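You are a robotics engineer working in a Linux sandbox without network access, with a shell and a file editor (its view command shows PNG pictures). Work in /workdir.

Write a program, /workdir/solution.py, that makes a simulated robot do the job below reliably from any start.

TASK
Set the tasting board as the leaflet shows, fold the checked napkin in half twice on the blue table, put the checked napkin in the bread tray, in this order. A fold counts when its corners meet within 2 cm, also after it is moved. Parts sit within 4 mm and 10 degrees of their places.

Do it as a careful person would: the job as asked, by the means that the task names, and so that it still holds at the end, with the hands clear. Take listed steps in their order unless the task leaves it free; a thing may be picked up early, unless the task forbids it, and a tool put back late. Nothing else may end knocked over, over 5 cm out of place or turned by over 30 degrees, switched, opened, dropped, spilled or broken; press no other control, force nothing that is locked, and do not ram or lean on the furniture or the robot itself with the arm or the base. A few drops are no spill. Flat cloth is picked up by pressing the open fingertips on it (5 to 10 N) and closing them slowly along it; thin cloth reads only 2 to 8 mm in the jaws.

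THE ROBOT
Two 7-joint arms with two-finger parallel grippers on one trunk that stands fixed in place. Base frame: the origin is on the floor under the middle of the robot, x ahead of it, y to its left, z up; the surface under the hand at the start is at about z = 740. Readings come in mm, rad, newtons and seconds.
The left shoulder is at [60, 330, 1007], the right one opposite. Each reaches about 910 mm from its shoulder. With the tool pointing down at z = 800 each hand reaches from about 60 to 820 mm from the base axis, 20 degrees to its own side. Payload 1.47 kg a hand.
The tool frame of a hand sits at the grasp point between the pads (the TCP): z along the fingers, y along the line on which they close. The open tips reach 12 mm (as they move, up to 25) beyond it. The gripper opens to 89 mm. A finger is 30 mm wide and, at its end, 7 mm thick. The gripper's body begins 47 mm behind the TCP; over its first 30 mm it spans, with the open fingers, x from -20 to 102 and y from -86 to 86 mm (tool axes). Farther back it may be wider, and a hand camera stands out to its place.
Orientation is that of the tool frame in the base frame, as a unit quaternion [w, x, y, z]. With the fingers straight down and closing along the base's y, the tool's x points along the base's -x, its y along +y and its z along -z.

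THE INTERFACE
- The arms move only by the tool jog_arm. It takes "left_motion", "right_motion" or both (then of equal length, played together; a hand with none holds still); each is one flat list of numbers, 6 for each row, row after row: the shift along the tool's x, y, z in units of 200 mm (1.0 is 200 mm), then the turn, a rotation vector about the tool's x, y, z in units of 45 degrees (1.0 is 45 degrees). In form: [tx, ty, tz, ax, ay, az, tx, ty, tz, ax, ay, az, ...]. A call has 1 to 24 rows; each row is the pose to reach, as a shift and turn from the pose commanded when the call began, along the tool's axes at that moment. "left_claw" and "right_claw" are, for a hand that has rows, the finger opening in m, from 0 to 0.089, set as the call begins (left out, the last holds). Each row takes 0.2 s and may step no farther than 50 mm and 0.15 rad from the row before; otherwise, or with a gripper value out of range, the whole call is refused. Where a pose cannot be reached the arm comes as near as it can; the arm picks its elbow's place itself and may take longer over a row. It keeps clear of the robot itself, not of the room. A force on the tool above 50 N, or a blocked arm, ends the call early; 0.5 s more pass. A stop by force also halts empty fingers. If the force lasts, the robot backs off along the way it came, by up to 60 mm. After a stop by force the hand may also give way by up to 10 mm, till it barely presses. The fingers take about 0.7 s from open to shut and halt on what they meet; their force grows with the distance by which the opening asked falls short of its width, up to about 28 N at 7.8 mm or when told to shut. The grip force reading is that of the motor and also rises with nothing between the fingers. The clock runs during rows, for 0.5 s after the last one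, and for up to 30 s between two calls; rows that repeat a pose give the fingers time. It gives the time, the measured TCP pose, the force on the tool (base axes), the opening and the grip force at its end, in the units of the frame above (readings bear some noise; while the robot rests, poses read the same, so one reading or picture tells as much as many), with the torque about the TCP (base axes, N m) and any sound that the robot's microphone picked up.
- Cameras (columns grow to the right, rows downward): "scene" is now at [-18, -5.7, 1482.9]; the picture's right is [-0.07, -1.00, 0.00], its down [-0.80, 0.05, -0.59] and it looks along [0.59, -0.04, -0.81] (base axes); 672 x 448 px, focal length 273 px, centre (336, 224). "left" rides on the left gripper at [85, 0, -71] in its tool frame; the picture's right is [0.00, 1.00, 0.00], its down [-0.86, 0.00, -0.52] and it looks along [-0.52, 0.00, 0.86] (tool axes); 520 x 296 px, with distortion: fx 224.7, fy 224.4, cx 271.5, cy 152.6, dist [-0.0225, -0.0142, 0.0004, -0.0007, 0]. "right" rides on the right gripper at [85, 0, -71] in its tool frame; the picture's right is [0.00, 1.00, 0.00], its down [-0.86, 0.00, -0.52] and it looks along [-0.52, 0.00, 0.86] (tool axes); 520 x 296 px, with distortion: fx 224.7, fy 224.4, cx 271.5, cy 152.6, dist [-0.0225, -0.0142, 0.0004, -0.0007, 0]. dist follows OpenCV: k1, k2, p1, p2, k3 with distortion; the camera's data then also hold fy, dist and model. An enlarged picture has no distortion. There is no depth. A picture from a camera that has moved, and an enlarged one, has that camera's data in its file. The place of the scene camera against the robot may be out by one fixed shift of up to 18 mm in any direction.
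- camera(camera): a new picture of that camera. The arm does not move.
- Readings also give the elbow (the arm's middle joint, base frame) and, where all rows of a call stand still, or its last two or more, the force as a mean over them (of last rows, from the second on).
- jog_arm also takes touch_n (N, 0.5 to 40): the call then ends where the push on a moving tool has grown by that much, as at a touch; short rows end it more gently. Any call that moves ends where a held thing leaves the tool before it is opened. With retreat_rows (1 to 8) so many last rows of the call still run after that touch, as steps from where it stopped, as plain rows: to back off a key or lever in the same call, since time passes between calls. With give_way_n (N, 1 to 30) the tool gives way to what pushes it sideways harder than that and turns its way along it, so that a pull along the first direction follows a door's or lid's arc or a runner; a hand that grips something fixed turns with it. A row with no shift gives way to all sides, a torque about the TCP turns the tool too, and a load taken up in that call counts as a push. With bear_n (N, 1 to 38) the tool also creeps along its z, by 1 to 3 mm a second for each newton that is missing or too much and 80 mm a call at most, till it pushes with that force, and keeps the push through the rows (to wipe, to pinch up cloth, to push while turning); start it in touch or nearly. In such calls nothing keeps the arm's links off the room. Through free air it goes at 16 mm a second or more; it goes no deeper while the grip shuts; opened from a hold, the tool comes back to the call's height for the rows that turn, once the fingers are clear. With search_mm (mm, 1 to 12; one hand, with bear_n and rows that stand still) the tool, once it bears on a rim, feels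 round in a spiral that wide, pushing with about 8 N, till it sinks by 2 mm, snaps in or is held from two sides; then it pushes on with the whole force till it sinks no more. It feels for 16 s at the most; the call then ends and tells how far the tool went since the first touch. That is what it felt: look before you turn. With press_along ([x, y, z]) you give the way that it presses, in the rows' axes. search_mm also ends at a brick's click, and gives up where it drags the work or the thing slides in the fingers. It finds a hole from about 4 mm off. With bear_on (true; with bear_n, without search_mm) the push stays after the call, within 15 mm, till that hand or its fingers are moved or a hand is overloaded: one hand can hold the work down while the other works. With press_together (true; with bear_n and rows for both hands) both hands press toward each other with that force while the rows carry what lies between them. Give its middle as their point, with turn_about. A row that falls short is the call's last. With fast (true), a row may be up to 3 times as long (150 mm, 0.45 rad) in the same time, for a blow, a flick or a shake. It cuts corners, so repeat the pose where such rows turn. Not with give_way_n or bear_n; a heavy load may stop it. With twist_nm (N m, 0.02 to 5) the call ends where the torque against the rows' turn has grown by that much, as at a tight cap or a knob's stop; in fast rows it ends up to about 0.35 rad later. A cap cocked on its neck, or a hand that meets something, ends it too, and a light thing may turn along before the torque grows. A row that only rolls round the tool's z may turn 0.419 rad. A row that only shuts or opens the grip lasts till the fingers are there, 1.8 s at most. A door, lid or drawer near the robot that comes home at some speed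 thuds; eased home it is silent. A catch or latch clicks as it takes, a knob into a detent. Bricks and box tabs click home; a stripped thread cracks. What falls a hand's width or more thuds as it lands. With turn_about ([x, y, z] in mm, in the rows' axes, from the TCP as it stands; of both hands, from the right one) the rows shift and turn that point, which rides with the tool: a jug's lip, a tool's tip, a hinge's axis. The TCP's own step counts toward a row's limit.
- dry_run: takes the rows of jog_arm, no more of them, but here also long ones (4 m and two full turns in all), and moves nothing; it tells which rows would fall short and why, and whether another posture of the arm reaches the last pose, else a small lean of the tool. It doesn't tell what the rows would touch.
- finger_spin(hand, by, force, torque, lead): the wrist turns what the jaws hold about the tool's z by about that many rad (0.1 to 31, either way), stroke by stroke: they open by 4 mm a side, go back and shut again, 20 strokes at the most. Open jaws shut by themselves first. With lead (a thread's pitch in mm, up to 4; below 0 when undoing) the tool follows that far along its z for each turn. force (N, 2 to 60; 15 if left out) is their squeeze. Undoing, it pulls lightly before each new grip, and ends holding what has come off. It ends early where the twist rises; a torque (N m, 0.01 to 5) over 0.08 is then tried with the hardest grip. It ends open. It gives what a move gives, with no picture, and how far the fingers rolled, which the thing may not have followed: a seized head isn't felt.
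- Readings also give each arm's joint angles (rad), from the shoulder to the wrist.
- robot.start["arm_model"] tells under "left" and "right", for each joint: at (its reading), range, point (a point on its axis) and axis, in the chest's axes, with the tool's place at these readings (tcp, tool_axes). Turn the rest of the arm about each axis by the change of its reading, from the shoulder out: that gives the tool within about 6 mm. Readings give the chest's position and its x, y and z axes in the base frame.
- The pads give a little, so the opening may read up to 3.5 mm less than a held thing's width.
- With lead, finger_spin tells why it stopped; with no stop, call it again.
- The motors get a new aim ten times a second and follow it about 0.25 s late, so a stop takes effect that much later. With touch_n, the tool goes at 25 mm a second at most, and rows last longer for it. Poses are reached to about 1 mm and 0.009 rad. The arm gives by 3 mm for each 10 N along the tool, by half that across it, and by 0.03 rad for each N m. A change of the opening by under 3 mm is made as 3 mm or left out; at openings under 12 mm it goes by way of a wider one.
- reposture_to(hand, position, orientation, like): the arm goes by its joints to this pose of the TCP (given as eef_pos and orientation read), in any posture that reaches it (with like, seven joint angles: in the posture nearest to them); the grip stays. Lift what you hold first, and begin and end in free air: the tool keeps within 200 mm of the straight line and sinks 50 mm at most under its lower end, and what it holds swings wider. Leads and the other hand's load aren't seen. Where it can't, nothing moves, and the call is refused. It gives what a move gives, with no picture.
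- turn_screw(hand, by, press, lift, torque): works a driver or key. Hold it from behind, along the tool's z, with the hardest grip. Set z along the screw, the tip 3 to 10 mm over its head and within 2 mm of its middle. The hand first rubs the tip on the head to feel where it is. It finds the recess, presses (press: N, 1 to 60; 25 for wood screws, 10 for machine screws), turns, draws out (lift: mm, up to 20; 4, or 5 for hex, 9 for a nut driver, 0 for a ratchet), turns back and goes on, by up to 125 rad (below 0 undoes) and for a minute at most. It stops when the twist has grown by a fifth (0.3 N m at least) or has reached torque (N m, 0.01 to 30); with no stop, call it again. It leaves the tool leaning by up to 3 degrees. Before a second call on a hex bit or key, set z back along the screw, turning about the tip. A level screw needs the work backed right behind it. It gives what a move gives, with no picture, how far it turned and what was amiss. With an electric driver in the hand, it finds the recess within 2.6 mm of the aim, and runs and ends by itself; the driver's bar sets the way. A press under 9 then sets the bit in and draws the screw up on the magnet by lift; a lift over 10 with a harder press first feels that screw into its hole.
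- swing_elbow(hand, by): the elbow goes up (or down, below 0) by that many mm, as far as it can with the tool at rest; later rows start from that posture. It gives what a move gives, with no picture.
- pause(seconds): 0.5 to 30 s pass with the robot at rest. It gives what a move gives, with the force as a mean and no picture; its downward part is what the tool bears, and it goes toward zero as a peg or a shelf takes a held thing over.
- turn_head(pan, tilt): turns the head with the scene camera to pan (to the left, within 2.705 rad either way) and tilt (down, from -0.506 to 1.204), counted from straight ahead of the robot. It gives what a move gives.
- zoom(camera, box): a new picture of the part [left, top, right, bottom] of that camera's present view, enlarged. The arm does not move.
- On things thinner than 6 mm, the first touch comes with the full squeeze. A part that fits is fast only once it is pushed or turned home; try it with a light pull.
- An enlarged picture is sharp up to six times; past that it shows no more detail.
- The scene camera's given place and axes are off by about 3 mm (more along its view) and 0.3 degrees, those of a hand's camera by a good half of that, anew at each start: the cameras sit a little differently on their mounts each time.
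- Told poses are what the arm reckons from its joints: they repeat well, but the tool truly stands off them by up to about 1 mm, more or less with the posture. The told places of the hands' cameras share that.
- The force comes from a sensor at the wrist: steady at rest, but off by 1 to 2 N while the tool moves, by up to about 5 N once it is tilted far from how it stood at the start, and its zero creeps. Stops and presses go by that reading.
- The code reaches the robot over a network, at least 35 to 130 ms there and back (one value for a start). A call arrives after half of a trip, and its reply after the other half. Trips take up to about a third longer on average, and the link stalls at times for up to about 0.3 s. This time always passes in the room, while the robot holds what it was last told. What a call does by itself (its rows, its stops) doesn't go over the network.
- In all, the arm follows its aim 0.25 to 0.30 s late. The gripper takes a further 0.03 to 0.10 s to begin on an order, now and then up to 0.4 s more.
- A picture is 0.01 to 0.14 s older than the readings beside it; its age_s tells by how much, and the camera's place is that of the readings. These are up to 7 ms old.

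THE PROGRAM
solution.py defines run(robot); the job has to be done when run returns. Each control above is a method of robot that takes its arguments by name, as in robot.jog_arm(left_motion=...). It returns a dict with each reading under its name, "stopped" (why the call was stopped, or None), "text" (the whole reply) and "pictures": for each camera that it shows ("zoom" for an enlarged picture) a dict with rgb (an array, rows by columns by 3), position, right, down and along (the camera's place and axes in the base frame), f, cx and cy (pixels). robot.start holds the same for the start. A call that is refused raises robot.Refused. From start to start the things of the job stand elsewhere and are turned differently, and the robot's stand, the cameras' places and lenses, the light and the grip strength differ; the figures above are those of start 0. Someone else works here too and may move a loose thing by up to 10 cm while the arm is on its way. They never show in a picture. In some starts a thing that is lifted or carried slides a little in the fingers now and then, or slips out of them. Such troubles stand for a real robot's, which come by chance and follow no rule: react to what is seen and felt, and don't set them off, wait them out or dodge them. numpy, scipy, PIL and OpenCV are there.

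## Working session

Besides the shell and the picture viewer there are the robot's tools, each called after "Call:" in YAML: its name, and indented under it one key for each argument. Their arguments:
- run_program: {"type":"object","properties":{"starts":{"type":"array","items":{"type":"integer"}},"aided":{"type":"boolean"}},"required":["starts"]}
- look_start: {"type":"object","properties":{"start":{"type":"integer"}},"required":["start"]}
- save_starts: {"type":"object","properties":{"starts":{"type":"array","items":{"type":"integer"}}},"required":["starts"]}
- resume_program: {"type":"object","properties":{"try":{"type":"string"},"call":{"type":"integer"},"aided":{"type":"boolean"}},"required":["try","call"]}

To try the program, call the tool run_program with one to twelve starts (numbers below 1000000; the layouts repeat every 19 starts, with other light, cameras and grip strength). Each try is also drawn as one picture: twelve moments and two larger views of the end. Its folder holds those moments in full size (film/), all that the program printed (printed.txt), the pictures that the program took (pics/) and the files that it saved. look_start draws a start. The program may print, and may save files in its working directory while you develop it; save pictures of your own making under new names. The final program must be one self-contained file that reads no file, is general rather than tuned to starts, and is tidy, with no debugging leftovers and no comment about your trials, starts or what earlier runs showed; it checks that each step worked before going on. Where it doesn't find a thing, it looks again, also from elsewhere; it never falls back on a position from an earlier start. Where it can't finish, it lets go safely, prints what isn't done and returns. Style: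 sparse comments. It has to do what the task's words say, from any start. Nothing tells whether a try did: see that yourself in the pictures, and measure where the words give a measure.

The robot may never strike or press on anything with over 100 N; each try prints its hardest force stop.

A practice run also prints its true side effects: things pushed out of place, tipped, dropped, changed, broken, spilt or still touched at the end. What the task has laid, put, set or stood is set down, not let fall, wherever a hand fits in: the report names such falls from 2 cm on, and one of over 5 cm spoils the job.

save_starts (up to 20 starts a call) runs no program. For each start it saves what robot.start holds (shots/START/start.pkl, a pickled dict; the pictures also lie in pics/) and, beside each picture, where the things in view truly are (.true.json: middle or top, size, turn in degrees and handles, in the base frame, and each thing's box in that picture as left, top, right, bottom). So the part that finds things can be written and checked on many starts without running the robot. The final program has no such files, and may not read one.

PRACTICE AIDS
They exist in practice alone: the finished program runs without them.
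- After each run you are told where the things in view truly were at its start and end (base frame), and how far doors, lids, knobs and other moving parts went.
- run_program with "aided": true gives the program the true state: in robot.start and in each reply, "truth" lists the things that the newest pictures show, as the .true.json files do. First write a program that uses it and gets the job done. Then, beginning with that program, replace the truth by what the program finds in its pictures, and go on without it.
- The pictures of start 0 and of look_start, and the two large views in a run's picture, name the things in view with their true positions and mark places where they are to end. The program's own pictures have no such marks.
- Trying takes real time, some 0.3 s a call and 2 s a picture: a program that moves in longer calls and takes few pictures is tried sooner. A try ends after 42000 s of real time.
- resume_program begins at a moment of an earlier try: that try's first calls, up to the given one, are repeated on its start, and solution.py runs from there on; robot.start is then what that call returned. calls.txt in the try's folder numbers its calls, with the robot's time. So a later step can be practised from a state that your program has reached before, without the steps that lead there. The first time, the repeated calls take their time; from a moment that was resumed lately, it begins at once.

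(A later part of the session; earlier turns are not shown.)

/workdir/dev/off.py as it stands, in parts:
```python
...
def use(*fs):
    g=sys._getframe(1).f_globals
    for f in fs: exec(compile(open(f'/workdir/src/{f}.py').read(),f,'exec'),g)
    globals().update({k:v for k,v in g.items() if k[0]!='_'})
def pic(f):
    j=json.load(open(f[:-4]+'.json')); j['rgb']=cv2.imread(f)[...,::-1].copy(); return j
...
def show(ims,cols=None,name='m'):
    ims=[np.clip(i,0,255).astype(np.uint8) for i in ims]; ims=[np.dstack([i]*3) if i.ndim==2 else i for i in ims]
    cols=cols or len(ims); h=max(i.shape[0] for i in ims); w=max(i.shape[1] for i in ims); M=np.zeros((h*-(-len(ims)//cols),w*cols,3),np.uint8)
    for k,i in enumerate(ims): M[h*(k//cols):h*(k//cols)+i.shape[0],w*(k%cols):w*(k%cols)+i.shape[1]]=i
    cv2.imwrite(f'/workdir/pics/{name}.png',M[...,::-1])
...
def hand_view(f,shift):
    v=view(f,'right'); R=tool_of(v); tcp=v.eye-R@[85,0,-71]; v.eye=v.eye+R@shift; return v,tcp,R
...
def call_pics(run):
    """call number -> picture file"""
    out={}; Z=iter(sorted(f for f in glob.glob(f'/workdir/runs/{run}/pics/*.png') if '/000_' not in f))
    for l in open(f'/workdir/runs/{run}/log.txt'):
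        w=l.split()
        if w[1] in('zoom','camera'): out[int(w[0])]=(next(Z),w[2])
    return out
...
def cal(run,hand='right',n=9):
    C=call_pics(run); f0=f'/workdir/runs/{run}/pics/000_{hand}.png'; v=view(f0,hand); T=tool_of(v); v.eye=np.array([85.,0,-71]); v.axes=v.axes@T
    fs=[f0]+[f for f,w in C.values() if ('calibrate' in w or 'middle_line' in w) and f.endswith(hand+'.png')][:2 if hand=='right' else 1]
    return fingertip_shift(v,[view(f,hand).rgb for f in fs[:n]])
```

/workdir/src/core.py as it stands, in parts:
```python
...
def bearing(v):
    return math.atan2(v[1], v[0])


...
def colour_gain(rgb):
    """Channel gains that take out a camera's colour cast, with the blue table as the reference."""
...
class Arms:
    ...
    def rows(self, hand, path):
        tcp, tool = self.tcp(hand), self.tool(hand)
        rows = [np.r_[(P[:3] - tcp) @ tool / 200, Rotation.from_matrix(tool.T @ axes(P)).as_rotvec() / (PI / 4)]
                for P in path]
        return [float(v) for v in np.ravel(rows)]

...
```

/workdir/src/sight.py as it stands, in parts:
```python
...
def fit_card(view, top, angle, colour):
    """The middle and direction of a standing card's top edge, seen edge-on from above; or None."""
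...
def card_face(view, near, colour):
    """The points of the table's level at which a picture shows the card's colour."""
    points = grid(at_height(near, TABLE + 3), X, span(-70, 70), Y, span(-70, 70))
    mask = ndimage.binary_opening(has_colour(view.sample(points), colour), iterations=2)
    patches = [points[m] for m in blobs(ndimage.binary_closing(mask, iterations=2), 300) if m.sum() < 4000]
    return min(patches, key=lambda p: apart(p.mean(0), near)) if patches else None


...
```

Call:
run_program:
  starts: [125,126,127,128,134]

```text
start 125: the program ran to its end; ended at 665 s after 489 calls; force stops 1, the hardest at 50 N; side effects: none; picture: runs/122_start125/film.png
truly, at the start (base frame, mm): beer tasting board middle [638.0, -420.0, 751.0], turned -88.0 degrees; tasting glass middle [423.0, -342.0, 784.0], turned 39.0 degrees; wheat beer card middle [320.0, -458.0, 770.0], turned -90.0 degrees; tasting glass middle [270.0, -293.0, 784.0], turned 65.0 degrees; pale beer card middle [320.0, -326.0, 770.0], turned -90.0 degrees; tasting glass middle [250.0, -419.0, 784.0], turned -108.0 degrees; amber beer card middle [320.0, -524.0, 770.0], turned -90.0 degrees; tasting glass middle [407.0, -505.0, 784.0], turned 98.0 degrees; hoppy beer card middle [320.0, -392.0, 770.0], turned -90.0 degrees; checked napkin middle [496.0, -57.0, 740.0], its own corners [[314.0, 133.0, 741.0], [309.0, -230.0, 741.0], [669.0, -241.0, 741.0], [673.0, 122.0, 741.0]], 100% lying open; blue table top [595.0, -80.0, 740.0], turned -90.0 degrees; bread tray top [525.0, 330.0, 745.0], turned -78.0 degrees
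truly, at the end (base frame, mm): beer tasting board middle [638.0, -420.0, 751.0], turned -87.0 degrees; tasting glass middle [650.0, -311.0, 793.0], turned 40.0 degrees; wheat beer card middle [591.0, -314.0, 774.0], turned 92.0 degrees; tasting glass middle [653.0, -382.0, 793.0], turned 25.0 degrees; pale beer card middle [597.0, -386.0, 774.0], turned -87.0 degrees; tasting glass middle [657.0, -455.0, 793.0], turned -105.0 degrees; amber beer card middle [600.0, -457.0, 774.0], turned -87.0 degrees; tasting glass middle [658.0, -526.0, 793.0], turned 97.0 degrees; hoppy beer card middle [603.0, -529.0, 774.0], turned -87.0 degrees; checked napkin middle [513.0, 327.0, 748.0], its own corners [[620.0, 262.0, 747.0], [622.0, 266.0, 747.0], [625.0, 281.0, 751.0], [616.0, 276.0, 746.0]], 27% lying open; blue table top [595.0, -80.0, 740.0], turned -90.0 degrees; bread tray top [525.0, 330.0, 745.0], turned -78.0 degrees; domed lid middle [480.0, 785.0, 748.0], turned -90.0 degrees; domed lid middle [570.0, 785.0, 748.0], turned -90.0 degrees; bread tray middle [525.0, 330.0, 755.0], turned -78.0 degrees
an arm was stopped: stopped in row 20 (right hand): the held thing left the tool; the commanded pose is now the measured one; trying again
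an arm was stopped: stopped in row 2 (right hand): the force on the tool passed its limit at 50 N (the readings are from after the stop); the commanded pose is now the measured one; trying again

start 126: the program ran to its end; ended at 640 s after 430 calls; force stops 0; side effects: none; picture: runs/122_start126/film.png
truly, at the start (base frame, mm): beer tasting board middle [602.0, -334.0, 751.0], turned 88.0 degrees; tasting glass middle [427.0, -155.0, 784.0], turned 2.0 degrees; wheat beer card middle [320.0, -308.0, 770.0], turned -90.0 degrees; tasting glass middle [471.0, -327.0, 784.0], turned 115.0 degrees; pale beer card middle [320.0, -176.0, 770.0], turned -90.0 degrees; tasting glass middle [422.0, -235.0, 784.0], turned -71.0 degrees; amber beer card middle [320.0, -374.0, 770.0], turned -90.0 degrees; tasting glass middle [437.0, -491.0, 784.0], turned 147.0 degrees; hoppy beer card middle [320.0, -242.0, 770.0], turned -90.0 degrees; checked napkin middle [449.0, 94.0, 740.0], its own corners [[266.0, 283.0, 741.0], [263.0, -79.0, 741.0], [623.0, -89.0, 741.0], [626.0, 274.0, 741.0]], 100% lying open; blue table top [595.0, 70.0, 740.0], turned -90.0 degrees; bread tray top [488.0, 428.0, 745.0], turned -92.0 degrees
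truly, at the end (base frame, mm): beer tasting board middle [602.0, -334.0, 751.0], turned 88.0 degrees; tasting glass middle [585.0, -369.0, 793.0], turned 2.0 degrees; wheat beer card middle [638.0, -444.0, 774.0], turned 88.0 degrees; tasting glass middle [586.0, -297.0, 793.0], turned 115.0 degrees; pale beer card middle [641.0, -372.0, 774.0], turned 88.0 degrees; tasting glass middle [589.0, -225.0, 793.0], turned -71.0 degrees; amber beer card middle [643.0, -299.0, 774.0], turned 88.0 degrees; tasting glass middle [581.0, -441.0, 793.0], turned 156.0 degrees; hoppy beer card middle [647.0, -227.0, 774.0], turned 88.0 degrees; checked napkin middle [475.0, 429.0, 749.0], its own corners [[559.0, 335.0, 747.0], [553.0, 337.0, 748.0], [559.0, 344.0, 752.0], [560.0, 344.0, 746.0]], 26% lying open; blue table top [595.0, 70.0, 740.0], turned -90.0 degrees; bread tray top [488.0, 428.0, 745.0], turned -92.0 degrees; bread tray middle [488.0, 428.0, 755.0], turned -92.0 degrees
an arm was stopped: stopped in row 3 (right hand): the held thing left the tool; the commanded pose is now the measured one; trying again
an arm was stopped: stopped in row 16 (right hand): the held thing left the tool; the commanded pose is now the measured one; trying again

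start 127: the program ran to its end; ended at 597 s after 383 calls; force stops 0; side effects: none; picture: runs/122_start127/film.png
truly, at the start (base frame, mm): beer tasting board middle [720.0, -357.0, 751.0], turned 90.0 degrees; tasting glass middle [601.0, -241.0, 784.0], turned 94.0 degrees; wheat beer card middle [420.0, -308.0, 770.0], turned -90.0 degrees; tasting glass middle [556.0, -419.0, 784.0], turned 150.0 degrees; pale beer card middle [420.0, -175.0, 770.0], turned -90.0 degrees; tasting glass middle [369.0, -139.0, 784.0], turned 109.0 degrees; amber beer card middle [420.0, -374.0, 770.0], turned -90.0 degrees; tasting glass middle [541.0, -335.0, 784.0], turned 166.0 degrees; hoppy beer card middle [420.0, -242.0, 770.0], turned -90.0 degrees; checked napkin middle [585.0, 50.0, 740.0], its own corners [[402.0, 240.0, 741.0], [399.0, -123.0, 741.0], [759.0, -133.0, 741.0], [762.0, 230.0, 741.0]], 100% lying open; blue table top [695.0, 70.0, 740.0], turned -90.0 degrees; bread tray top [612.0, 435.0, 745.0], turned -103.0 degrees
truly, at the end (base frame, mm): beer tasting board middle [719.0, -357.0, 751.0], turned 90.0 degrees; tasting glass middle [701.0, -248.0, 793.0], turned 94.0 degrees; wheat beer card middle [760.0, -464.0, 774.0], turned 90.0 degrees; tasting glass middle [702.0, -392.0, 793.0], turned 150.0 degrees; pale beer card middle [760.0, -392.0, 774.0], turned 90.0 degrees; tasting glass middle [703.0, -465.0, 793.0], turned 67.0 degrees; amber beer card middle [760.0, -320.0, 774.0], turned 90.0 degrees; tasting glass middle [703.0, -319.0, 793.0], turned 165.0 degrees; hoppy beer card middle [759.0, -248.0, 774.0], turned 90.0 degrees; checked napkin middle [611.0, 434.0, 748.0], its own corners [[673.0, 323.0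, 747.0], [668.0, 327.0, 748.0], [673.0, 335.0, 753.0], [675.0, 333.0, 746.0]], 26% lying open; blue table top [695.0, 70.0, 740.0], turned -90.0 degrees; bread tray top [612.0, 435.0, 745.0], turned -103.0 degrees; bread tray middle [612.0, 435.0, 755.0], turned -103.0 degrees

start 128: the program ran to its end; ended at 516 s after 371 calls; force stops 0; side effects: none; picture: runs/122_start128/film.png
truly, at the start (base frame, mm): beer tasting board middle [657.0, -221.0, 751.0], turned -80.0 degrees; tasting glass middle [494.0, -111.0, 784.0], turned 54.0 degrees; wheat beer card middle [370.0, -258.0, 770.0], turned -90.0 degrees; tasting glass middle [312.0, -174.0, 784.0], turned -94.0 degrees; pale beer card middle [370.0, -125.0, 770.0], turned -90.0 degrees; tasting glass middle [333.0, -453.0, 784.0], turned 179.0 degrees; amber beer card middle [370.0, -324.0, 770.0], turned -90.0 degrees; tasting glass middle [489.0, -415.0, 784.0], turned -59.0 degrees; hoppy beer card middle [370.0, -192.0, 770.0], turned -90.0 degrees; checked napkin middle [507.0, 146.0, 740.0], its own corners [[312.0, 323.0, 741.0], [333.0, -39.0, 741.0], [693.0, -25.0, 741.0], [671.0, 338.0, 741.0]], 100% lying open; blue table top [645.0, 120.0, 740.0], turned -90.0 degrees; bread tray top [541.0, 522.0, 745.0], turned -97.0 degrees; bread tray middle [541.0, 522.0, 755.0], turned -97.0 degrees
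truly, at the end (base frame, mm): beer tasting board middle [660.0, -221.0, 751.0], turned -80.0 degrees; tasting glass middle [657.0, -111.0, 793.0], turned 54.0 degrees; wheat beer card middle [601.0, -121.0, 774.0], turned -80.0 degrees; tasting glass middle [670.0, -182.0, 793.0], turned -144.0 degrees; pale beer card middle [614.0, -191.0, 774.0], turned -80.0 degrees; tasting glass middle [683.0, -253.0, 793.0], turned 180.0 degrees; amber beer card middle [627.0, -262.0, 774.0], turned -80.0 degrees; tasting glass middle [696.0, -323.0, 793.0], turned -59.0 degrees; hoppy beer card middle [640.0, -334.0, 774.0], turned -80.0 degrees; checked napkin middle [535.0, 523.0, 748.0], its own corners [[611.0, 422.0, 746.0], [613.0, 423.0, 747.0], [620.0, 438.0, 752.0], [610.0, 437.0, 746.0]], 27% lying open; blue table top [645.0, 120.0, 740.0], turned -90.0 degrees; bread tray top [541.0, 522.0, 745.0], turned -97.0 degrees; bread tray middle [541.0, 522.0, 755.0], turned -97.0 degrees

start 134: the program ran to its end; ended at 329 s after 246 calls; force stops 0; side effects: none; picture: runs/122_start134/film.png
truly, at the start (base frame, mm): beer tasting board middle [581.0, -243.0, 751.0], turned -89.0 degrees; tasting glass middle [434.0, -136.0, 784.0], turned -58.0 degrees; wheat beer card middle [270.0, -308.0, 770.0], turned -90.0 degrees; tasting glass middle [343.0, -161.0, 784.0], turned 49.0 degrees; pale beer card middle [270.0, -176.0, 770.0], turned -90.0 degrees; tasting glass middle [436.0, -263.0, 784.0], turned 97.0 degrees; amber beer card middle [270.0, -374.0, 770.0], turned -90.0 degrees; tasting glass middle [471.0, -399.0, 784.0], turned -46.0 degrees; hoppy beer card middle [270.0, -242.0, 770.0], turned -90.0 degrees; checked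 napkin middle [396.0, 107.0, 740.0], its own corners [[216.0, 299.0, 741.0], [207.0, -63.0, 741.0], [567.0, -79.0, 741.0], [576.0, 284.0, 741.0]], 100% lying open; blue table top [545.0, 70.0, 740.0], turned -90.0 degrees; bread tray top [434.0, 472.0, 745.0], turned -92.0 degrees
truly, at the end (base frame, mm): beer tasting board middle [582.0, -243.0, 751.0], turned -88.0 degrees; tasting glass middle [595.0, -134.0, 793.0], turned -58.0 degrees; wheat beer card middle [270.0, -308.0, 770.0], turned -90.0 degrees; tasting glass middle [597.0, -207.0, 793.0], turned 48.0 degrees; pale beer card middle [270.0, -176.0, 770.0], turned -90.0 degrees; tasting glass middle [599.0, -278.0, 793.0], turned 98.0 degrees; amber beer card middle [270.0, -374.0, 770.0], turned -90.0 degrees; tasting glass middle [601.0, -350.0, 793.0], turned -46.0 degrees; hoppy beer card middle [270.0, -242.0, 770.0], turned -90.0 degrees; checked napkin middle [396.0, 107.0, 740.0], its own corners [[216.0, 299.0, 741.0], [207.0, -63.0, 741.0], [567.0, -79.0, 741.0], [576.0, 284.0, 741.0]], 100% lying open; blue table top [545.0, 70.0, 740.0], turned -90.0 degrees; bread tray top [434.0, 472.0, 745.0], turned -92.0 degrees; bread tray middle [434.0, 472.0, 755.0], turned -92.0 degrees
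an arm does not reach its goal; trying again
an arm does not reach its goal; trying again
the white card is not where it was; trying again
an arm does not reach its goal; trying again
Stopped: the white card is not where it was. Not done: set the tasting board, fold the napkin, put the napkin in the tray.
```

```bash
cd /workdir; sed -n '150,246p' runs/122_start134/log.txt | cut -c1-170
```

```text
150 zoom look<__init__<survey<set_board
151 zoom look<__init__<survey<set_board
152 jog_ar rise<travel<place_card<set_board | r [258.9, -600.3, 960.3] F[0.3, 0.0, -0.1] w53.6
153 jog_ar travel<place_card<set_board | r [538.7, -135.9, 917.0] F[0.4, -0.2, 0.1] w21.6
154 jog_ar look_at_slot<place_card<set_board | r [538.8, -137.8, 847.4] F[0.6, 0.2, 0.8] w21.6
155 jog_ar grip<look_at_slot<place_card<set_board | r [538.1, -138.4, 847.2] F[0.5, -0.1, -0.1] w21.6
156 zoom look<look_at_slot<place_card<set_board
157 jog_ar rise<travel<find_standing_card<pick_card | r [537.1, -138.0, 914.8] F[0.4, -0.1, 0.2] w21.6
158 jog_ar travel<find_standing_card<pick_card<place_card | r [266.3, -309.5, 915.3] F[0.2, -0.5, -0.4] w21.6
159 jog_ar find_standing_card<pick_card<place_card<set_board | r [266.0, -308.9, 870.4] F[0.4, -0.1, 0.0] w21.6
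160 zoom look<find_standing_card<pick_card<place_card
161 jog_ar rise<travel<look_at_card<lay_card_ready | r [266.4, -309.1, 915.5] F[0.4, 0.0, -0.2] w21.6
162 jog_ar travel<look_at_card<lay_card_ready<pick_card | r [266.3, -309.3, 915.3] F[0.2, -0.1, -0.4] w53.6
163 jog_ar look_at_card<lay_card_ready<pick_card<place_card | r [225.8, -310.0, 879.2] F[0.5, 0.0, 0.3] w53.6
164 zoom look<look_at_card<lay_card_ready<pick_card
165 jog_ar rise<travel<look_at_card<lay_card_ready | r [225.6, -310.0, 915.7] F[0.3, 0.0, -0.1] w53.6
166 jog_ar travel<look_at_card<lay_card_ready<pick_card | r [205.4, -366.6, 915.0] F[0.1, 0.1, 0.2] w53.6
167 jog_ar look_at_card<lay_card_ready<pick_card<place_card | r [182.2, -368.4, 894.5] F[0.4, 0.0, 0.0] w53.6
168 jog_ar look_at_card<lay_card_ready<pick_card<place_card | r [182.7, -367.1, 895.0] F[0.5, -0.1, -0.2] w53.6
169 jog_ar look_at_card<lay_card_ready<pick_card<place_card | r [181.8, -367.2, 894.7] F[0.4, 0.0, 0.1] w53.6
170 jog_ar make_safe<set_board | l [260.5, 599.8, 960.3] F[0.1, 0.6, 0.3] w88.8
171 jog_ar make_safe<set_board | r [182.1, -367.2, 915.6] F[0.2, -0.1, -0.2] w53.6
172 jog_ar park<__init__<survey<set_board | r [260.4, -599.9, 959.9] F[0.3, 0.2, 0.0] w53.6
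173 repost park<__init__<survey<set_board
174 zoom look<__init__<survey<set_board
175 zoom look<__init__<survey<set_board
176 zoom look<__init__<survey<set_board
177 zoom look<__init__<survey<set_board
178 jog_ar rise<travel<place_card<set_board | r [260.3, -600.0, 959.9] F[0.1, -0.2, 0.1] w53.6
179 jog_ar travel<place_card<set_board | r [539.0, -139.5, 912.6] F[0.6, 0.0, 0.0] w21.6
180 jog_ar look_at_slot<place_card<set_board | r [538.4, -136.4, 847.2] F[0.2, -0.3, 0.2] w21.6
181 jog_ar grip<look_at_slot<place_card<set_board | r [538.8, -135.7, 846.9] F[0.2, 0.1, 0.3] w21.6
182 zoom look<look_at_slot<place_card<set_board
183 jog_ar rise<travel<find_standing_card<pick_card | r [538.7, -136.2, 915.0] F[0.1, 0.0, -0.3] w21.6
184 jog_ar travel<find_standing_card<pick_card<place_card | r [266.6, -310.7, 915.4] F[0.6, 0.1, -0.2] w21.6
185 jog_ar find_standing_card<pick_card<place_card<set_board | r [266.6, -309.4, 870.9] F[0.6, 0.0, 0.2] w21.6
186 zoom look<find_standing_card<pick_card<place_card
187 jog_ar find_standing_card<pick_card<place_card<set_board | r [269.7, -307.6, 844.8] F[0.4, -0.1, 0.1] w21.6
188 zoom look<find_standing_card<pick_card<place_card
189 jog_ar rise<travel<look_at_card<lay_card_ready | r [269.3, -307.8, 914.6] F[0.4, -0.2, -0.4] w21.6
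190 jog_ar travel<look_at_card<lay_card_ready<pick_card | r [267.0, -309.1, 915.2] F[0.2, 0.2, 0.1] w53.6
191 jog_ar look_at_card<lay_card_ready<pick_card<place_card | r [226.4, -309.2, 879.2] F[0.3, -0.1, 0.2] w53.6
192 zoom look<look_at_card<lay_card_ready<pick_card
193 jog_ar rise<travel<look_at_card<lay_card_ready | r [225.1, -310.5, 915.3] F[0.3, -0.3, 0.1] w53.6
194 jog_ar travel<look_at_card<lay_card_ready<pick_card | r [211.4, -368.4, 915.1] F[0.5, 0.2, -0.2] w53.6
195 jog_ar look_at_card<lay_card_ready<pick_card<place_card | r [173.4, -369.4, 881.3] F[0.2, -0.1, 0.1] w53.6
196 zoom look<look_at_card<lay_card_ready<pick_card
197 jog_ar make_safe<set_board | l [260.5, 599.8, 960.3] F[0.4, -0.1, 0.4] w88.8
198 jog_ar make_safe<set_board | r [173.5, -369.4, 915.8] F[0.7, -0.2, -0.2] w53.6
199 jog_ar park<__init__<survey<set_board | r [259.6, -600.3, 959.4] F[0.3, 0.2, 0.3] w53.6
200 zoom look<__init__<survey<set_board
201 zoom look<__init__<survey<set_board
202 zoom look<__init__<survey<set_board
203 zoom look<__init__<survey<set_board
204 jog_ar rise<travel<place_card<set_board | r [259.8, -600.3, 958.9] F[0.5, 0.0, -0.4] w53.6
205 jog_ar travel<place_card<set_board | r [539.0, -137.5, 914.9] F[0.2, -0.2, -0.2] w21.6
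206 jog_ar look_at_slot<place_card<set_board | r [538.6, -135.4, 847.5] F[0.2, 0.0, -0.1] w21.6
207 jog_ar grip<look_at_slot<place_card<set_board | r [538.5, -135.5, 847.3] F[0.5, 0.0, 0.1] w21.6
208 zoom look<look_at_slot<place_card<set_board
209 jog_ar rise<travel<find_standing_card<pick_card | r [538.0, -135.7, 914.2] F[0.3, 0.0, -0.5] w21.6
210 jog_ar travel<find_standing_card<pick_card<place_card | r [265.9, -309.4, 915.6] F[0.2, -0.1, -0.2] w21.6
211 jog_ar find_standing_card<pick_card<place_card<set_board | r [266.1, -310.0, 870.9] F[0.3, -0.1, 0.2] w21.6
212 zoom look<find_standing_card<pick_card<place_card
213 jog_ar rise<travel<look_at_card<lay_card_ready | r [266.1, -310.0, 914.9] F[0.3, -0.2, -0.1] w21.6
214 jog_ar travel<look_at_card<lay_card_ready<pick_card | r [266.6, -309.6, 914.9] F[0.4, -0.1, 0.1] w53.6
215 jog_ar look_at_card<lay_card_ready<pick_card<place_card | r [226.3, -309.7, 879.9] F[0.2, 0.2, 0.0] w53.6
216 zoom look<look_at_card<lay_card_ready<pick_card
217 jog_ar rise<travel<look_at_card<lay_card_ready | r [225.3, -310.0, 915.2] F[0.5, -0.4, 0.0] w53.6
218 jog_ar travel<look_at_card<lay_card_ready<pick_card | r [205.9, -367.6, 914.9] F[0.1, -0.4, -0.1] w53.6
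219 jog_ar look_at_card<lay_card_ready<pick_card<place_card | r [177.5, -366.6, 890.5] F[0.4, -0.1, 0.1] w53.6
220 jog_ar look_at_card<lay_card_ready<pick_card<place_card | r [177.9, -368.2, 890.3] F[0.7, 0.1, 0.0] w53.6
221 jog_ar look_at_card<lay_card_ready<pick_card<place_card | r [177.4, -367.7, 889.8] F[0.4, 0.0, 0.0] w53.6
222 jog_ar make_safe<set_board | l [260.5, 599.8, 960.3] F[0.1, 0.1, 0.1] w88.8
223 jog_ar make_safe<set_board | r [177.5, -367.3, 914.7] F[0.6, -0.3, 0.2] w53.6
224 jog_ar park<__init__<survey<set_board | r [259.7, -600.1, 960.4] F[0.4, -0.4, 0.2] w53.6
225 zoom look<__init__<survey<set_board
226 zoom look<__init__<survey<set_board
227 zoom look<__init__<survey<set_board
228 zoom look<__init__<survey<set_board
229 jog_ar rise<travel<place_card<set_board | r [259.7, -599.7, 960.5] F[0.5, -0.1, -0.1] w53.6
230 jog_ar travel<place_card<set_board | r [539.4, -138.7, 914.6] F[0.4, -0.2, -0.2] w21.6
231 jog_ar look_at_slot<place_card<set_board | r [538.8, -136.7, 846.8] F[0.5, 0.1, 0.1] w21.6
232 jog_ar grip<look_at_slot<place_card<set_board | r [538.8, -136.7, 846.8] F[0.4, -0.1, 0.1] w21.6
233 zoom look<look_at_slot<place_card<set_board
234 jog_ar rise<travel<find_standing_card<pick_card | r [538.3, -136.9, 915.6] F[0.4, 0.1, 0.2] w21.6
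235 jog_ar travel<find_standing_card<pick_card<place_card | r [265.9, -309.6, 913.8] F[0.4, 0.0, 0.1] w21.6
236 jog_ar find_standing_card<pick_card<place_card<set_board | r [265.9, -309.2, 870.4] F[0.3, 0.0, 0.0] w21.6
237 zoom look<find_standing_card<pick_card<place_card
238 jog_ar rise<travel<look_at_card<lay_card_ready | r [266.2, -309.1, 915.4] F[0.3, 0.0, -0.3] w21.6
239 jog_ar travel<look_at_card<lay_card_ready<pick_card | r [266.3, -308.7, 914.4] F[0.4, 0.0, -0.2] w53.6
240 jog_ar look_at_card<lay_card_ready<pick_card<place_card | r [225.5, -309.4, 880.0] F[0.6, 0.0, 0.2] w53.6
241 zoom look<look_at_card<lay_card_ready<pick_card
242 jog_ar make_safe<set_board | l [260.5, 599.7, 960.3] F[0.2, -0.1, 0.3] w88.8
243 jog_ar make_safe<set_board | r [225.4, -309.6, 914.7] F[0.6, -0.2, 0.1] w53.6
244 jog_ar make_safe | l [260.5, 599.8, 960.3] F[0.2, 0.0, 0.3] w88.8
245 jog_ar make_safe | r [225.4, -309.6, 914.5] F[0.5, 0.1, -0.3] w53.6
246 jog_ar park | l [260.0, 600.3, 960.2] F[0.1, 0.0, 0.2] w88.8 | r [260.4, -599.8, 960.3] F[0.5, 0.1, -0.2] w53.6
```

```bash
cd /workdir && grep -n "STOP" runs/122_start125/log.txt | grep -v "press_down\|touch_down" | cut -c1-200
```

```text
151:151 jog_ar carry_along<place_card<set_board | r [477.7, -361.8, 813.1] F[0.0, 0.0, 0.3] w0.0 STOP stopped in row 20 (right hand): the held thing left the tool; the comm
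203:203 jog_ar stand_card<pick_card<place_card<set_board | r [480.0, -323.6, 776.0] F[-1.2, -0.4, 0.4] w43.9 STOP stopped in row 6 (right hand): the force on the tool changed by as muc
316:316 jog_ar place_card<set_board | r [594.3, -385.8, 808.2] F[0.4, 0.1, 0.2] w12.9 STOP stopped in row 2 (right hand): the force on the tool passed its limit 
```

```bash
cd /workdir && cat dev/off.py && cat dev/mont.py && sed -n '295,330p' runs/122_start125/log.txt | cut -c1-190
```

```text
import sys,json,glob,math,numpy as np,cv2
sys.path.insert(0,'/workdir/dev')
def use(*fs):
    g=sys._getframe(1).f_globals
    for f in fs: exec(compile(open(f'/workdir/src/{f}.py').read(),f,'exec'),g)
    globals().update({k:v for k,v in g.items() if k[0]!='_'})
def pic(f):
    j=json.load(open(f[:-4]+'.json')); j['rgb']=cv2.imread(f)[...,::-1].copy(); return j
def zooms(run): return sorted(glob.glob(f'/workdir/runs/{run}/pics/*zoom.png'))
def view(f,cam,shift=0.0):
    v=View(pic(f),shift); v.rgb*=colour_gain(pic(f.rsplit('/',1)[0]+f'/000_{cam}.png')['rgb']); return v
def show(ims,cols=None,name='m'):
    ims=[np.clip(i,0,255).astype(np.uint8) for i in ims]; ims=[np.dstack([i]*3) if i.ndim==2 else i for i in ims]
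    cols=cols or len(ims); h=max(i.shape[0] for i in ims); w=max(i.shape[1] for i in ims); M=np.zeros((h*-(-len(ims)//cols),w*cols,3),np.uint8)
    for k,i in enumerate(ims): M[h*(k//cols):h*(k//cols)+i.shape[0],w*(k%cols):w*(k%cols)+i.shape[1]]=i
    cv2.imwrite(f'/workdir/pics/{name}.png',M[...,::-1])
MOUNT=np.array([[0,1,0],[-0.857,0,-0.516],[-0.516,0,0.857]])
def tool_of(v): 
    u,_,w=np.linalg.svd(v.axes.T@MOUNT); return u@w
def hand_view(f,shift):
    v=view(f,'right'); R=tool_of(v); tcp=v.eye-R@[85,0,-71]; v.eye=v.eye+R@shift; return v,tcp,R
def mosaics(run):
    Z=[f for f in zooms(run) if pic(f)['position'][2]>1400]; out=[]; i=0
    while i+3<len(Z):
        P=[pic(f) for f in Z[i:i+4]]
        if len({p['f'] for p in P})==1 and abs(P[0]['cx']-P[1]['cx']-672)<3:
            v=View(dict(P[0],rgb=np.vstack([np.hstack([P[0]['rgb'],P[1]['rgb']]),np.hstack([P[2]['rgb'],P[3]['rgb']])]))); v.rgb*=colour_gain(pic(f'/workdir/runs/{run}/pics/000_scene.png')['rgb']); v.name=Z[i][-12:-9]; out.append(v); i+=4
        else: i+=1
    return out
class Fake:
    def __init__(s,v): s.v=v
    def park(s,*a,**k): pass
    def look(s,*a,**k): return s.v
    def find(s,f,h,y,v=None): return f(v or s.v)
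def call_pics(run):
    """call number -> picture file"""
    out={}; Z=iter(sorted(f for f in glob.glob(f'/workdir/runs/{run}/pics/*.png') if '/000_' not in f))
    for l in open(f'/workdir/runs/{run}/log.txt'):
        w=l.split()
        if w[1] in('zoom','camera'): out[int(w[0])]=(next(Z),w[2])
    return out
def draw_board(v,b,col=(0,255,0),im=None,sc=1):
    im=np.ascontiguousarray(np.clip(cv2.resize(v.rgb,None,fx=sc,fy=sc),0,255).astype(np.uint8)) if im is None else im
    P=[w+23.5*heading(a) for w in b.wells for a in span(0,6.2,.3)]+[s+u*b.along for s in b.slots for u in(-23,0,23)]
    P+=[b.centre+u*b.along+s*54*b.front for u in span(-148,148,18.5) for s in(-1,1)]+[b.centre+s*148*b.along+u*b.front for u in span(-54,54,12) for s in(-1,1)]
    for p in v.project(np.array(P)): cv2.circle(im,tuple(int(x) for x in np.clip(p*sc,-99,9999)),1,col,-1)
    return im
def cal(run,hand='right',n=9):
    C=call_pics(run); f0=f'/workdir/runs/{run}/pics/000_{hand}.png'; v=view(f0,hand); T=tool_of(v); v.eye=np.array([85.,0,-71]); v.axes=v.axes@T
    fs=[f0]+[f for f,w in C.values() if ('calibrate' in w or 'middle_line' in w) and f.endswith(hand+'.png')][:2 if hand=='right' else 1]
    return fingertip_shift(v,[view(f,hand).rgb for f in fs[:n]])
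import sys, glob
from PIL import Image, ImageDraw
out=sys.argv[1]; cols=int(sys.argv[2]); sc=float(sys.argv[3]); fs=sys.argv[4:]
ims=[Image.open(f).convert('RGB') for f in fs]
ims=[i.resize((int(i.width*sc),int(i.height*sc)),Image.LANCZOS) for i in ims]
w=max(i.width for i in ims);h=max(i.height for i in ims)
rows=(len(ims)+cols-1)//cols
M=Image.new('RGB',(w*cols,h*rows))
for k,i in enumerate(ims):
    ImageDraw.Draw(i).text((3,3),fs[k].split('/')[-1][:-4],fill=(255,255,0))
    M.paste(i,(w*(k%cols),h*(k//cols)))
M.save(out)
295 jog_ar place_card<set_board | r [319.2, -325.3, 821.6] F[0.3, 0.0, -0.1] w2.8
296 jog_ar carry_along<place_card<set_board | r [520.5, -379.7, 812.6] F[0.1, 0.2, 0.0] w2.8
297 jog_ar carry_along<place_card<set_board | r [587.9, -386.9, 834.0] F[0.1, 0.1, -0.2] w2.8
298 jog_ar insert_card<place_card<set_board | r [587.7, -387.1, 834.2] F[0.2, 0.2, 0.0] w2.8
299 camera look<insert_card<place_card<set_board
300 jog_ar settle<press_down<insert_card<place_card | r [587.6, -387.5, 833.0] F[0.3, -0.1, 0.0] w2.8
301 jog_ar settle<press_down<insert_card<place_card | r [588.5, -387.3, 832.1] F[0.3, -0.1, -0.1] w2.8
302 jog_ar settle<press_down<insert_card<place_card | r [587.8, -386.1, 833.0] F[0.0, 0.2, -0.1] w2.8
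303 jog_ar settle<press_down<insert_card<place_card | r [588.7, -387.6, 831.9] F[0.4, 0.0, 0.0] w2.8
304 jog_ar press_down<insert_card<place_card<set_board | r [589.0, -387.6, 823.7] F[0.1, 0.1, 0.3] w2.8 STOP stopped in row 4 (right hand): the force on the tool changed by as muc
305 jog_ar press_down<insert_card<place_card<set_board | r [588.8, -387.4, 823.7] F[-0.4, 0.1, 4.7] w2.8
306 jog_ar grip<insert_card<place_card<set_board | r [588.6, -387.4, 823.7] F[0.3, -0.1, 0.1] w12.0
307 jog_ar grip<insert_card<place_card<set_board | r [588.6, -387.4, 823.6] F[0.2, -0.1, 0.1] w2.8
308 zoom look<insert_card<place_card<set_board
309 jog_ar back_up<insert_card<place_card<set_board | r [588.5, -387.3, 824.7] F[0.4, 0.0, -0.1] w2.8
310 jog_ar settle<press_down<slot_in<insert_card | r [595.4, -385.9, 827.3] F[0.2, -0.1, -0.2] w2.8
311 jog_ar settle<press_down<slot_in<insert_card | r [596.3, -384.8, 826.9] F[0.1, -0.1, -0.2] w2.8
312 jog_ar settle<press_down<slot_in<insert_card | r [596.3, -384.9, 826.9] F[0.1, -0.1, -0.3] w2.8
313 jog_ar settle<press_down<slot_in<insert_card | r [595.3, -385.8, 827.2] F[0.3, 0.0, -0.2] w2.8
314 jog_ar press_down<slot_in<insert_card<place_card | r [595.5, -385.9, 810.6] F[0.4, 0.1, 0.7] w2.8 STOP stopped in row 6 (right hand): the force on the tool changed by as muc
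315 jog_ar press_down<slot_in<insert_card<place_card | r [596.0, -385.9, 810.5] F[0.4, -0.2, 3.0] w2.8
316 jog_ar place_card<set_board | r [594.3, -385.8, 808.2] F[0.4, 0.1, 0.2] w12.9 STOP stopped in row 2 (right hand): the force on the tool passed its limit 
317 jog_ar make_safe<set_board | l [260.6, 599.6, 960.3] F[-0.3, 0.0, 0.2] w88.8
318 jog_ar make_safe<set_board | r [594.3, -385.8, 915.0] F[0.3, -0.1, -0.2] w12.9
319 jog_ar park<__init__<survey<set_board | r [261.2, -600.0, 961.0] F[0.2, -0.1, 0.0] w12.9
320 zoom look<__init__<survey<set_board
321 zoom look<__init__<survey<set_board
322 zoom look<__init__<survey<set_board
323 zoom look<__init__<survey<set_board
324 jog_ar rise<travel<place_card<set_board | r [260.1, -599.7, 960.7] F[0.2, 0.0, -0.1] w12.9
325 jog_ar travel<place_card<set_board | r [594.9, -388.6, 914.7] F[0.0, 0.1, -0.2] w22.1
326 jog_ar look_at_slot<place_card<set_board | r [594.8, -387.2, 847.8] F[0.0, -0.2, 0.2] w22.1
327 jog_ar grip<look_at_slot<place_card<set_board | r [594.4, -386.4, 847.8] F[0.1, 0.0, 0.1] w22.1
328 zoom look<look_at_slot<place_card<set_board
329 jog_ar park<__init__<survey<set_board | r [261.3, -600.7, 961.3] F[0.2, -0.1, 0.2] w22.1
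330 zoom look<__init__<survey<set_board
```

```bash
cd /workdir && cat > /tmp/a.py <<'E'
import sys; sys.path.insert(0,'/workdir/dev')
from off import *
use('core','cloth','sight','board')
run='122_start134'; C=call_pics(run); print(cal(run))
ks=[k for k,(f,w) in C.items() if 'find_standing' in w]; print(ks)
sh=cal(run)[0]
ims=[]
for k in ks[:6]:
    v,tcp,T=hand_view(C[k][0],sh); top=np.array([tcp[0],tcp[1],795.])
    face=card_face(v,top,'white'); f=fit_card(v,top,bearing(-T[:,0]),'white')
    print(k,tcp.round(1),None if face is None else (len(face),face.mean(0).round()),f)
    ims.append(v.rgb)
print(colour_gain(pic(f'/workdir/runs/{run}/pics/000_right.png')['rgb']))
show(ims,3)
E
python3 /tmp/a.py
```

```text
(array([-0.46684644,  1.84784033,  3.75508331]), np.float64(0.5344827586206896))
[135, 160, 186, 188, 212, 237]
135 [ 266.7 -310.3  869.3] (2841, array([ 215., -329.,  743.])) (array([ 269.29802447, -308.43660028,  795.        ]), np.float64(-1.569356064143043))
160 [ 265.9 -310.1  869.9] (3258, array([ 217., -327.,  743.])) (array([ 269.32239519, -308.43958082,  795.        ]), np.float64(-1.5659133738675586))
186 [ 266.5 -310.3  869.8] None (array([ 269.38497629, -308.16764981,  795.        ]), np.float64(-1.5678863633136766))
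188 [ 269.5 -308.8  844. ] (3255, array([ 220., -329.,  743.])) (array([ 269.82066307, -307.81025319,  795.        ]), np.float64(-1.5761779918617584))
212 [ 265.7 -311.1  869.6] (1903, array([ 211., -333.,  743.])) (array([ 269.160153  , -308.19214268,  795.        ]), np.float64(-1.5665406749336417))
237 [ 265.8 -310.3  869.5] (3098, array([ 215., -328.,  743.])) (array([ 269.46820491, -308.17397568,  795.        ]), np.float64(-1.572007897902677))
[1. 1. 1.]
```

View /workdir/pics/m.png

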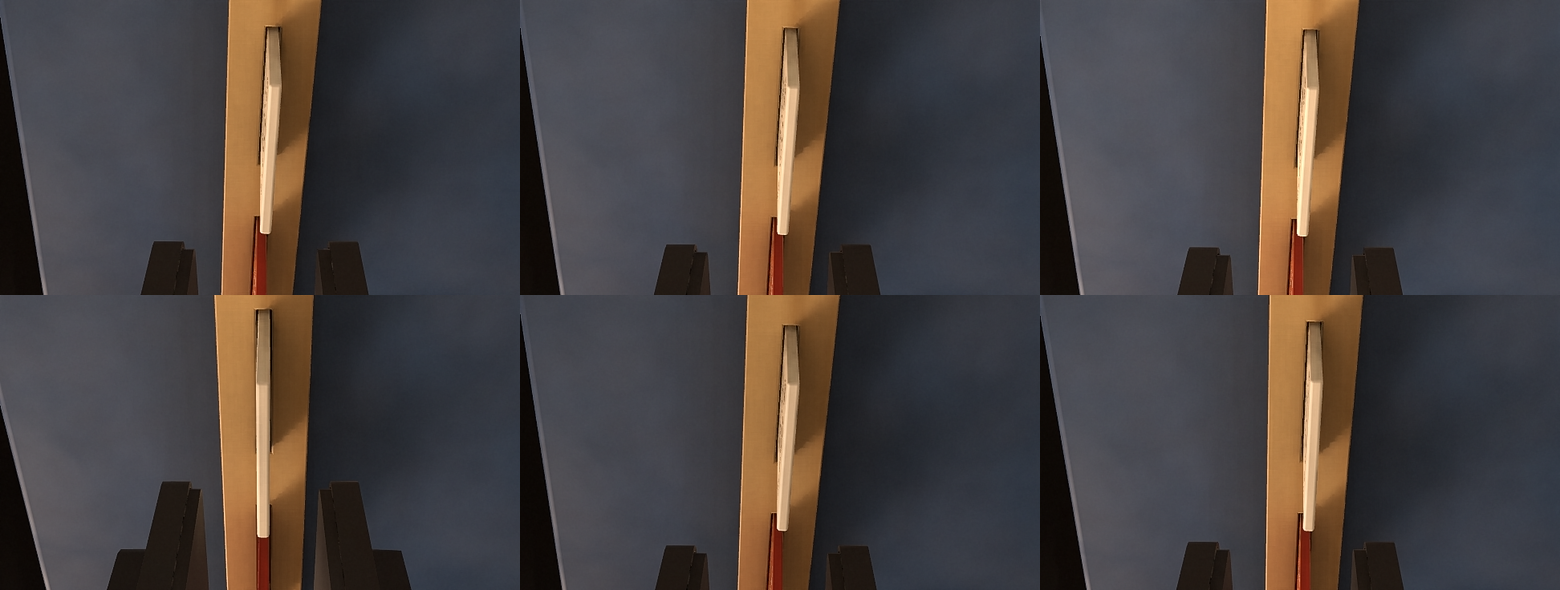

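Call:
save_starts:
  starts: [900,901,902,903,904,905,906,907,908,909,910,911,912,913,914,915,916,917,918,919]

```text
shots/900: start.pkl, pics/000_scene.true.json, pics/000_right.true.json, pics/000_left.true.json
shots/901: start.pkl, pics/000_scene.true.json, pics/000_right.true.json, pics/000_left.true.json
shots/902: start.pkl, pics/000_scene.true.json, pics/000_right.true.json, pics/000_left.true.json
shots/903: start.pkl, pics/000_scene.true.json, pics/000_right.true.json, pics/000_left.true.json
shots/904: start.pkl, pics/000_scene.true.json, pics/000_right.true.json, pics/000_left.true.json
shots/905: start.pkl, pics/000_scene.true.json, pics/000_right.true.json, pics/000_left.true.json
shots/906: start.pkl, pics/000_scene.true.json, pics/000_right.true.json, pics/000_left.true.json
shots/907: start.pkl, pics/000_scene.true.json, pics/000_right.true.json, pics/000_left.true.json
shots/908: start.pkl, pics/000_scene.true.json, pics/000_right.true.json, pics/000_left.true.json
shots/909: start.pkl, pics/000_scene.true.json, pics/000_right.true.json, pics/000_left.true.json
shots/910: start.pkl, pics/000_scene.true.json, pics/000_right.true.json, pics/000_left.true.json
shots/911: start.pkl, pics/000_scene.true.json, pics/000_right.true.json, pics/000_left.true.json
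shots/912: start.pkl, pics/000_scene.true.json, pics/000_right.true.json, pics/000_left.true.json
shots/913: start.pkl, pics/000_scene.true.json, pics/000_right.true.json, pics/000_left.true.json
shots/914: start.pkl, pics/000_scene.true.json, pics/000_right.true.json, pics/000_left.true.json
shots/915: start.pkl, pics/000_scene.true.json, pics/000_right.true.json, pics/000_left.true.json
shots/916: start.pkl, pics/000_scene.true.json, pics/000_right.true.json, pics/000_left.true.json
shots/917: start.pkl, pics/000_scene.true.json, pics/000_right.true.json, pics/000_left.true.json
shots/918: start.pkl, pics/000_scene.true.json, pics/000_right.true.json, pics/000_left.true.json
shots/919: start.pkl, pics/000_scene.true.json, pics/000_right.true.json, pics/000_left.true.json
```

```bash
cd /workdir; ls shots | tr '\n' ' '; ls shots/900 shots/900/pics
```

```text
0 1 10 11 12 13 14 15 16 17 18 2 3 4 5 6 7 8 9 900 901 902 903 904 905 906 907 908 909 910 911 912 913 914 915 916 917 918 919 shots/900:
pics
start.pkl

shots/900/pics:
000_left.json
000_left.png
000_left.true.json
000_right.json
000_right.png
000_right.true.json
000_scene.json
000_scene.png
000_scene.true.json
```

```bash
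cd /workdir && cat > dev/t_gain.py <<'E'
import sys,re; sys.path.insert(0,'/workdir/dev')
from off import *
use('core','cloth','sight','board')
D={}
for d in sorted(glob.glob('/workdir/runs/*_start*'))+sorted(glob.glob('/workdir/shots/*')):
    n=int(re.findall(r'\d+',d)[-1])
    if n not in D and glob.glob(d+'/pics/000_left.png') and glob.glob(d+'/pics/000_scene.png') and glob.glob(d+'/pics/000_right.png'): D[n]=d
if __name__=='__main__':
    print(len(D)); rows=[]
    for n,d in sorted(D.items()):
        for c in ('scene','right','left'):
            rgb=pic(f'{d}/pics/000_{c}.png')['rgb'].astype(np.float32); p=rgb.reshape(-1,3)
            k=((p[:,2]>1.35*p[:,0]+5)&(p[:,2]>p[:,1]+5)).sum(); g=colour_gain(rgb)
            rows.append((k,n,c,g.round(2),round(g[2]/g[0],2)))
    for r in sorted(rows,key=lambda r:r[0])[:24]: print(r)
    for c in ('scene','right','left'):
        G=np.array([r[3] for r in rows if r[2]==c]); print(c,G.min(0),np.median(G,0),G.max(0))
    show([cv2.resize(pic(f'{D[r[1]]}/pics/000_{r[2]}.png')['rgb'],(390,222)) for r in sorted(rows,key=lambda r:r[0])[:16]],4)
E
python3 dev/t_gain.py
```

```text
76
(np.int64(0), 134, 'right', array([1., 1., 1.], dtype=float32), np.float32(1.0))
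(np.int64(398), 119, 'right', array([1., 1., 1.], dtype=float32), np.float32(1.0))
(np.int64(554), 133, 'right', array([0.91, 1.04, 1.11], dtype=float32), np.float32(1.22))
(np.int64(588), 903, 'scene', array([0.82, 0.9 , 1.  ], dtype=float32), np.float32(1.22))
(np.int64(5443), 16, 'left', array([1.05, 1.11, 1.24], dtype=float32), np.float32(1.18))
(np.int64(7337), 11, 'scene', array([0.75, 0.81, 0.9 ], dtype=float32), np.float32(1.19))
(np.int64(7569), 121, 'right', array([1.08, 1.21, 1.29], dtype=float32), np.float32(1.19))
(np.int64(9877), 117, 'right', array([1.03, 1.13, 1.22], dtype=float32), np.float32(1.19))
(np.int64(11009), 910, 'right', array([0.82, 0.9 , 0.99], dtype=float32), np.float32(1.21))
(np.int64(12975), 120, 'right', array([0.71, 0.78, 0.87], dtype=float32), np.float32(1.21))
(np.int64(13600), 11, 'right', array([0.74, 0.8 , 0.89], dtype=float32), np.float32(1.2))
(np.int64(14874), 134, 'left', array([0.82, 0.85, 0.97], dtype=float32), np.float32(1.19))
(np.int64(17378), 910, 'scene', array([0.89, 0.96, 1.03], dtype=float32), np.float32(1.16))
(np.int64(19153), 116, 'right', array([0.74, 0.79, 0.81], dtype=float32), np.float32(1.09))
(np.int64(20390), 101, 'right', array([1.08, 1.13, 1.24], dtype=float32), np.float32(1.15))
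(np.int64(21406), 111, 'scene', array([1.38, 1.44, 1.5 ], dtype=float32), np.float32(1.09))
(np.int64(22107), 101, 'scene', array([1.05, 1.08, 1.2 ], dtype=float32), np.float32(1.14))
(np.int64(22478), 133, 'scene', array([1.05, 1.13, 1.18], dtype=float32), np.float32(1.12))
(np.int64(23548), 17, 'scene', array([1.33, 1.37, 1.41], dtype=float32), np.float32(1.06))
(np.int64(23643), 108, 'scene', array([1.  , 1.02, 1.07], dtype=float32), np.float32(1.07))
(np.int64(24040), 13, 'scene', array([1.29, 1.3 , 1.29], dtype=float32), np.float32(1.0))
(np.int64(24397), 11, 'left', array([0.83, 0.88, 0.99], dtype=float32), np.float32(1.18))
(np.int64(24880), 135, 'scene', array([0.87, 0.88, 0.91], dtype=float32), np.float32(1.05))
(np.int64(24969), 117, 'scene', array([1.18, 1.24, 1.26], dtype=float32), np.float32(1.07))
scene [0.63 0.65 0.66] [1.04 1.04 1.07] [1.54 1.53 1.57]
right [0.63 0.69 0.73] [0.9  0.93 0.97] [1.38 1.33 1.36]
left [0.69 0.74 0.75] [0.91 0.96 0.99] [1.29 1.27 1.31]
```

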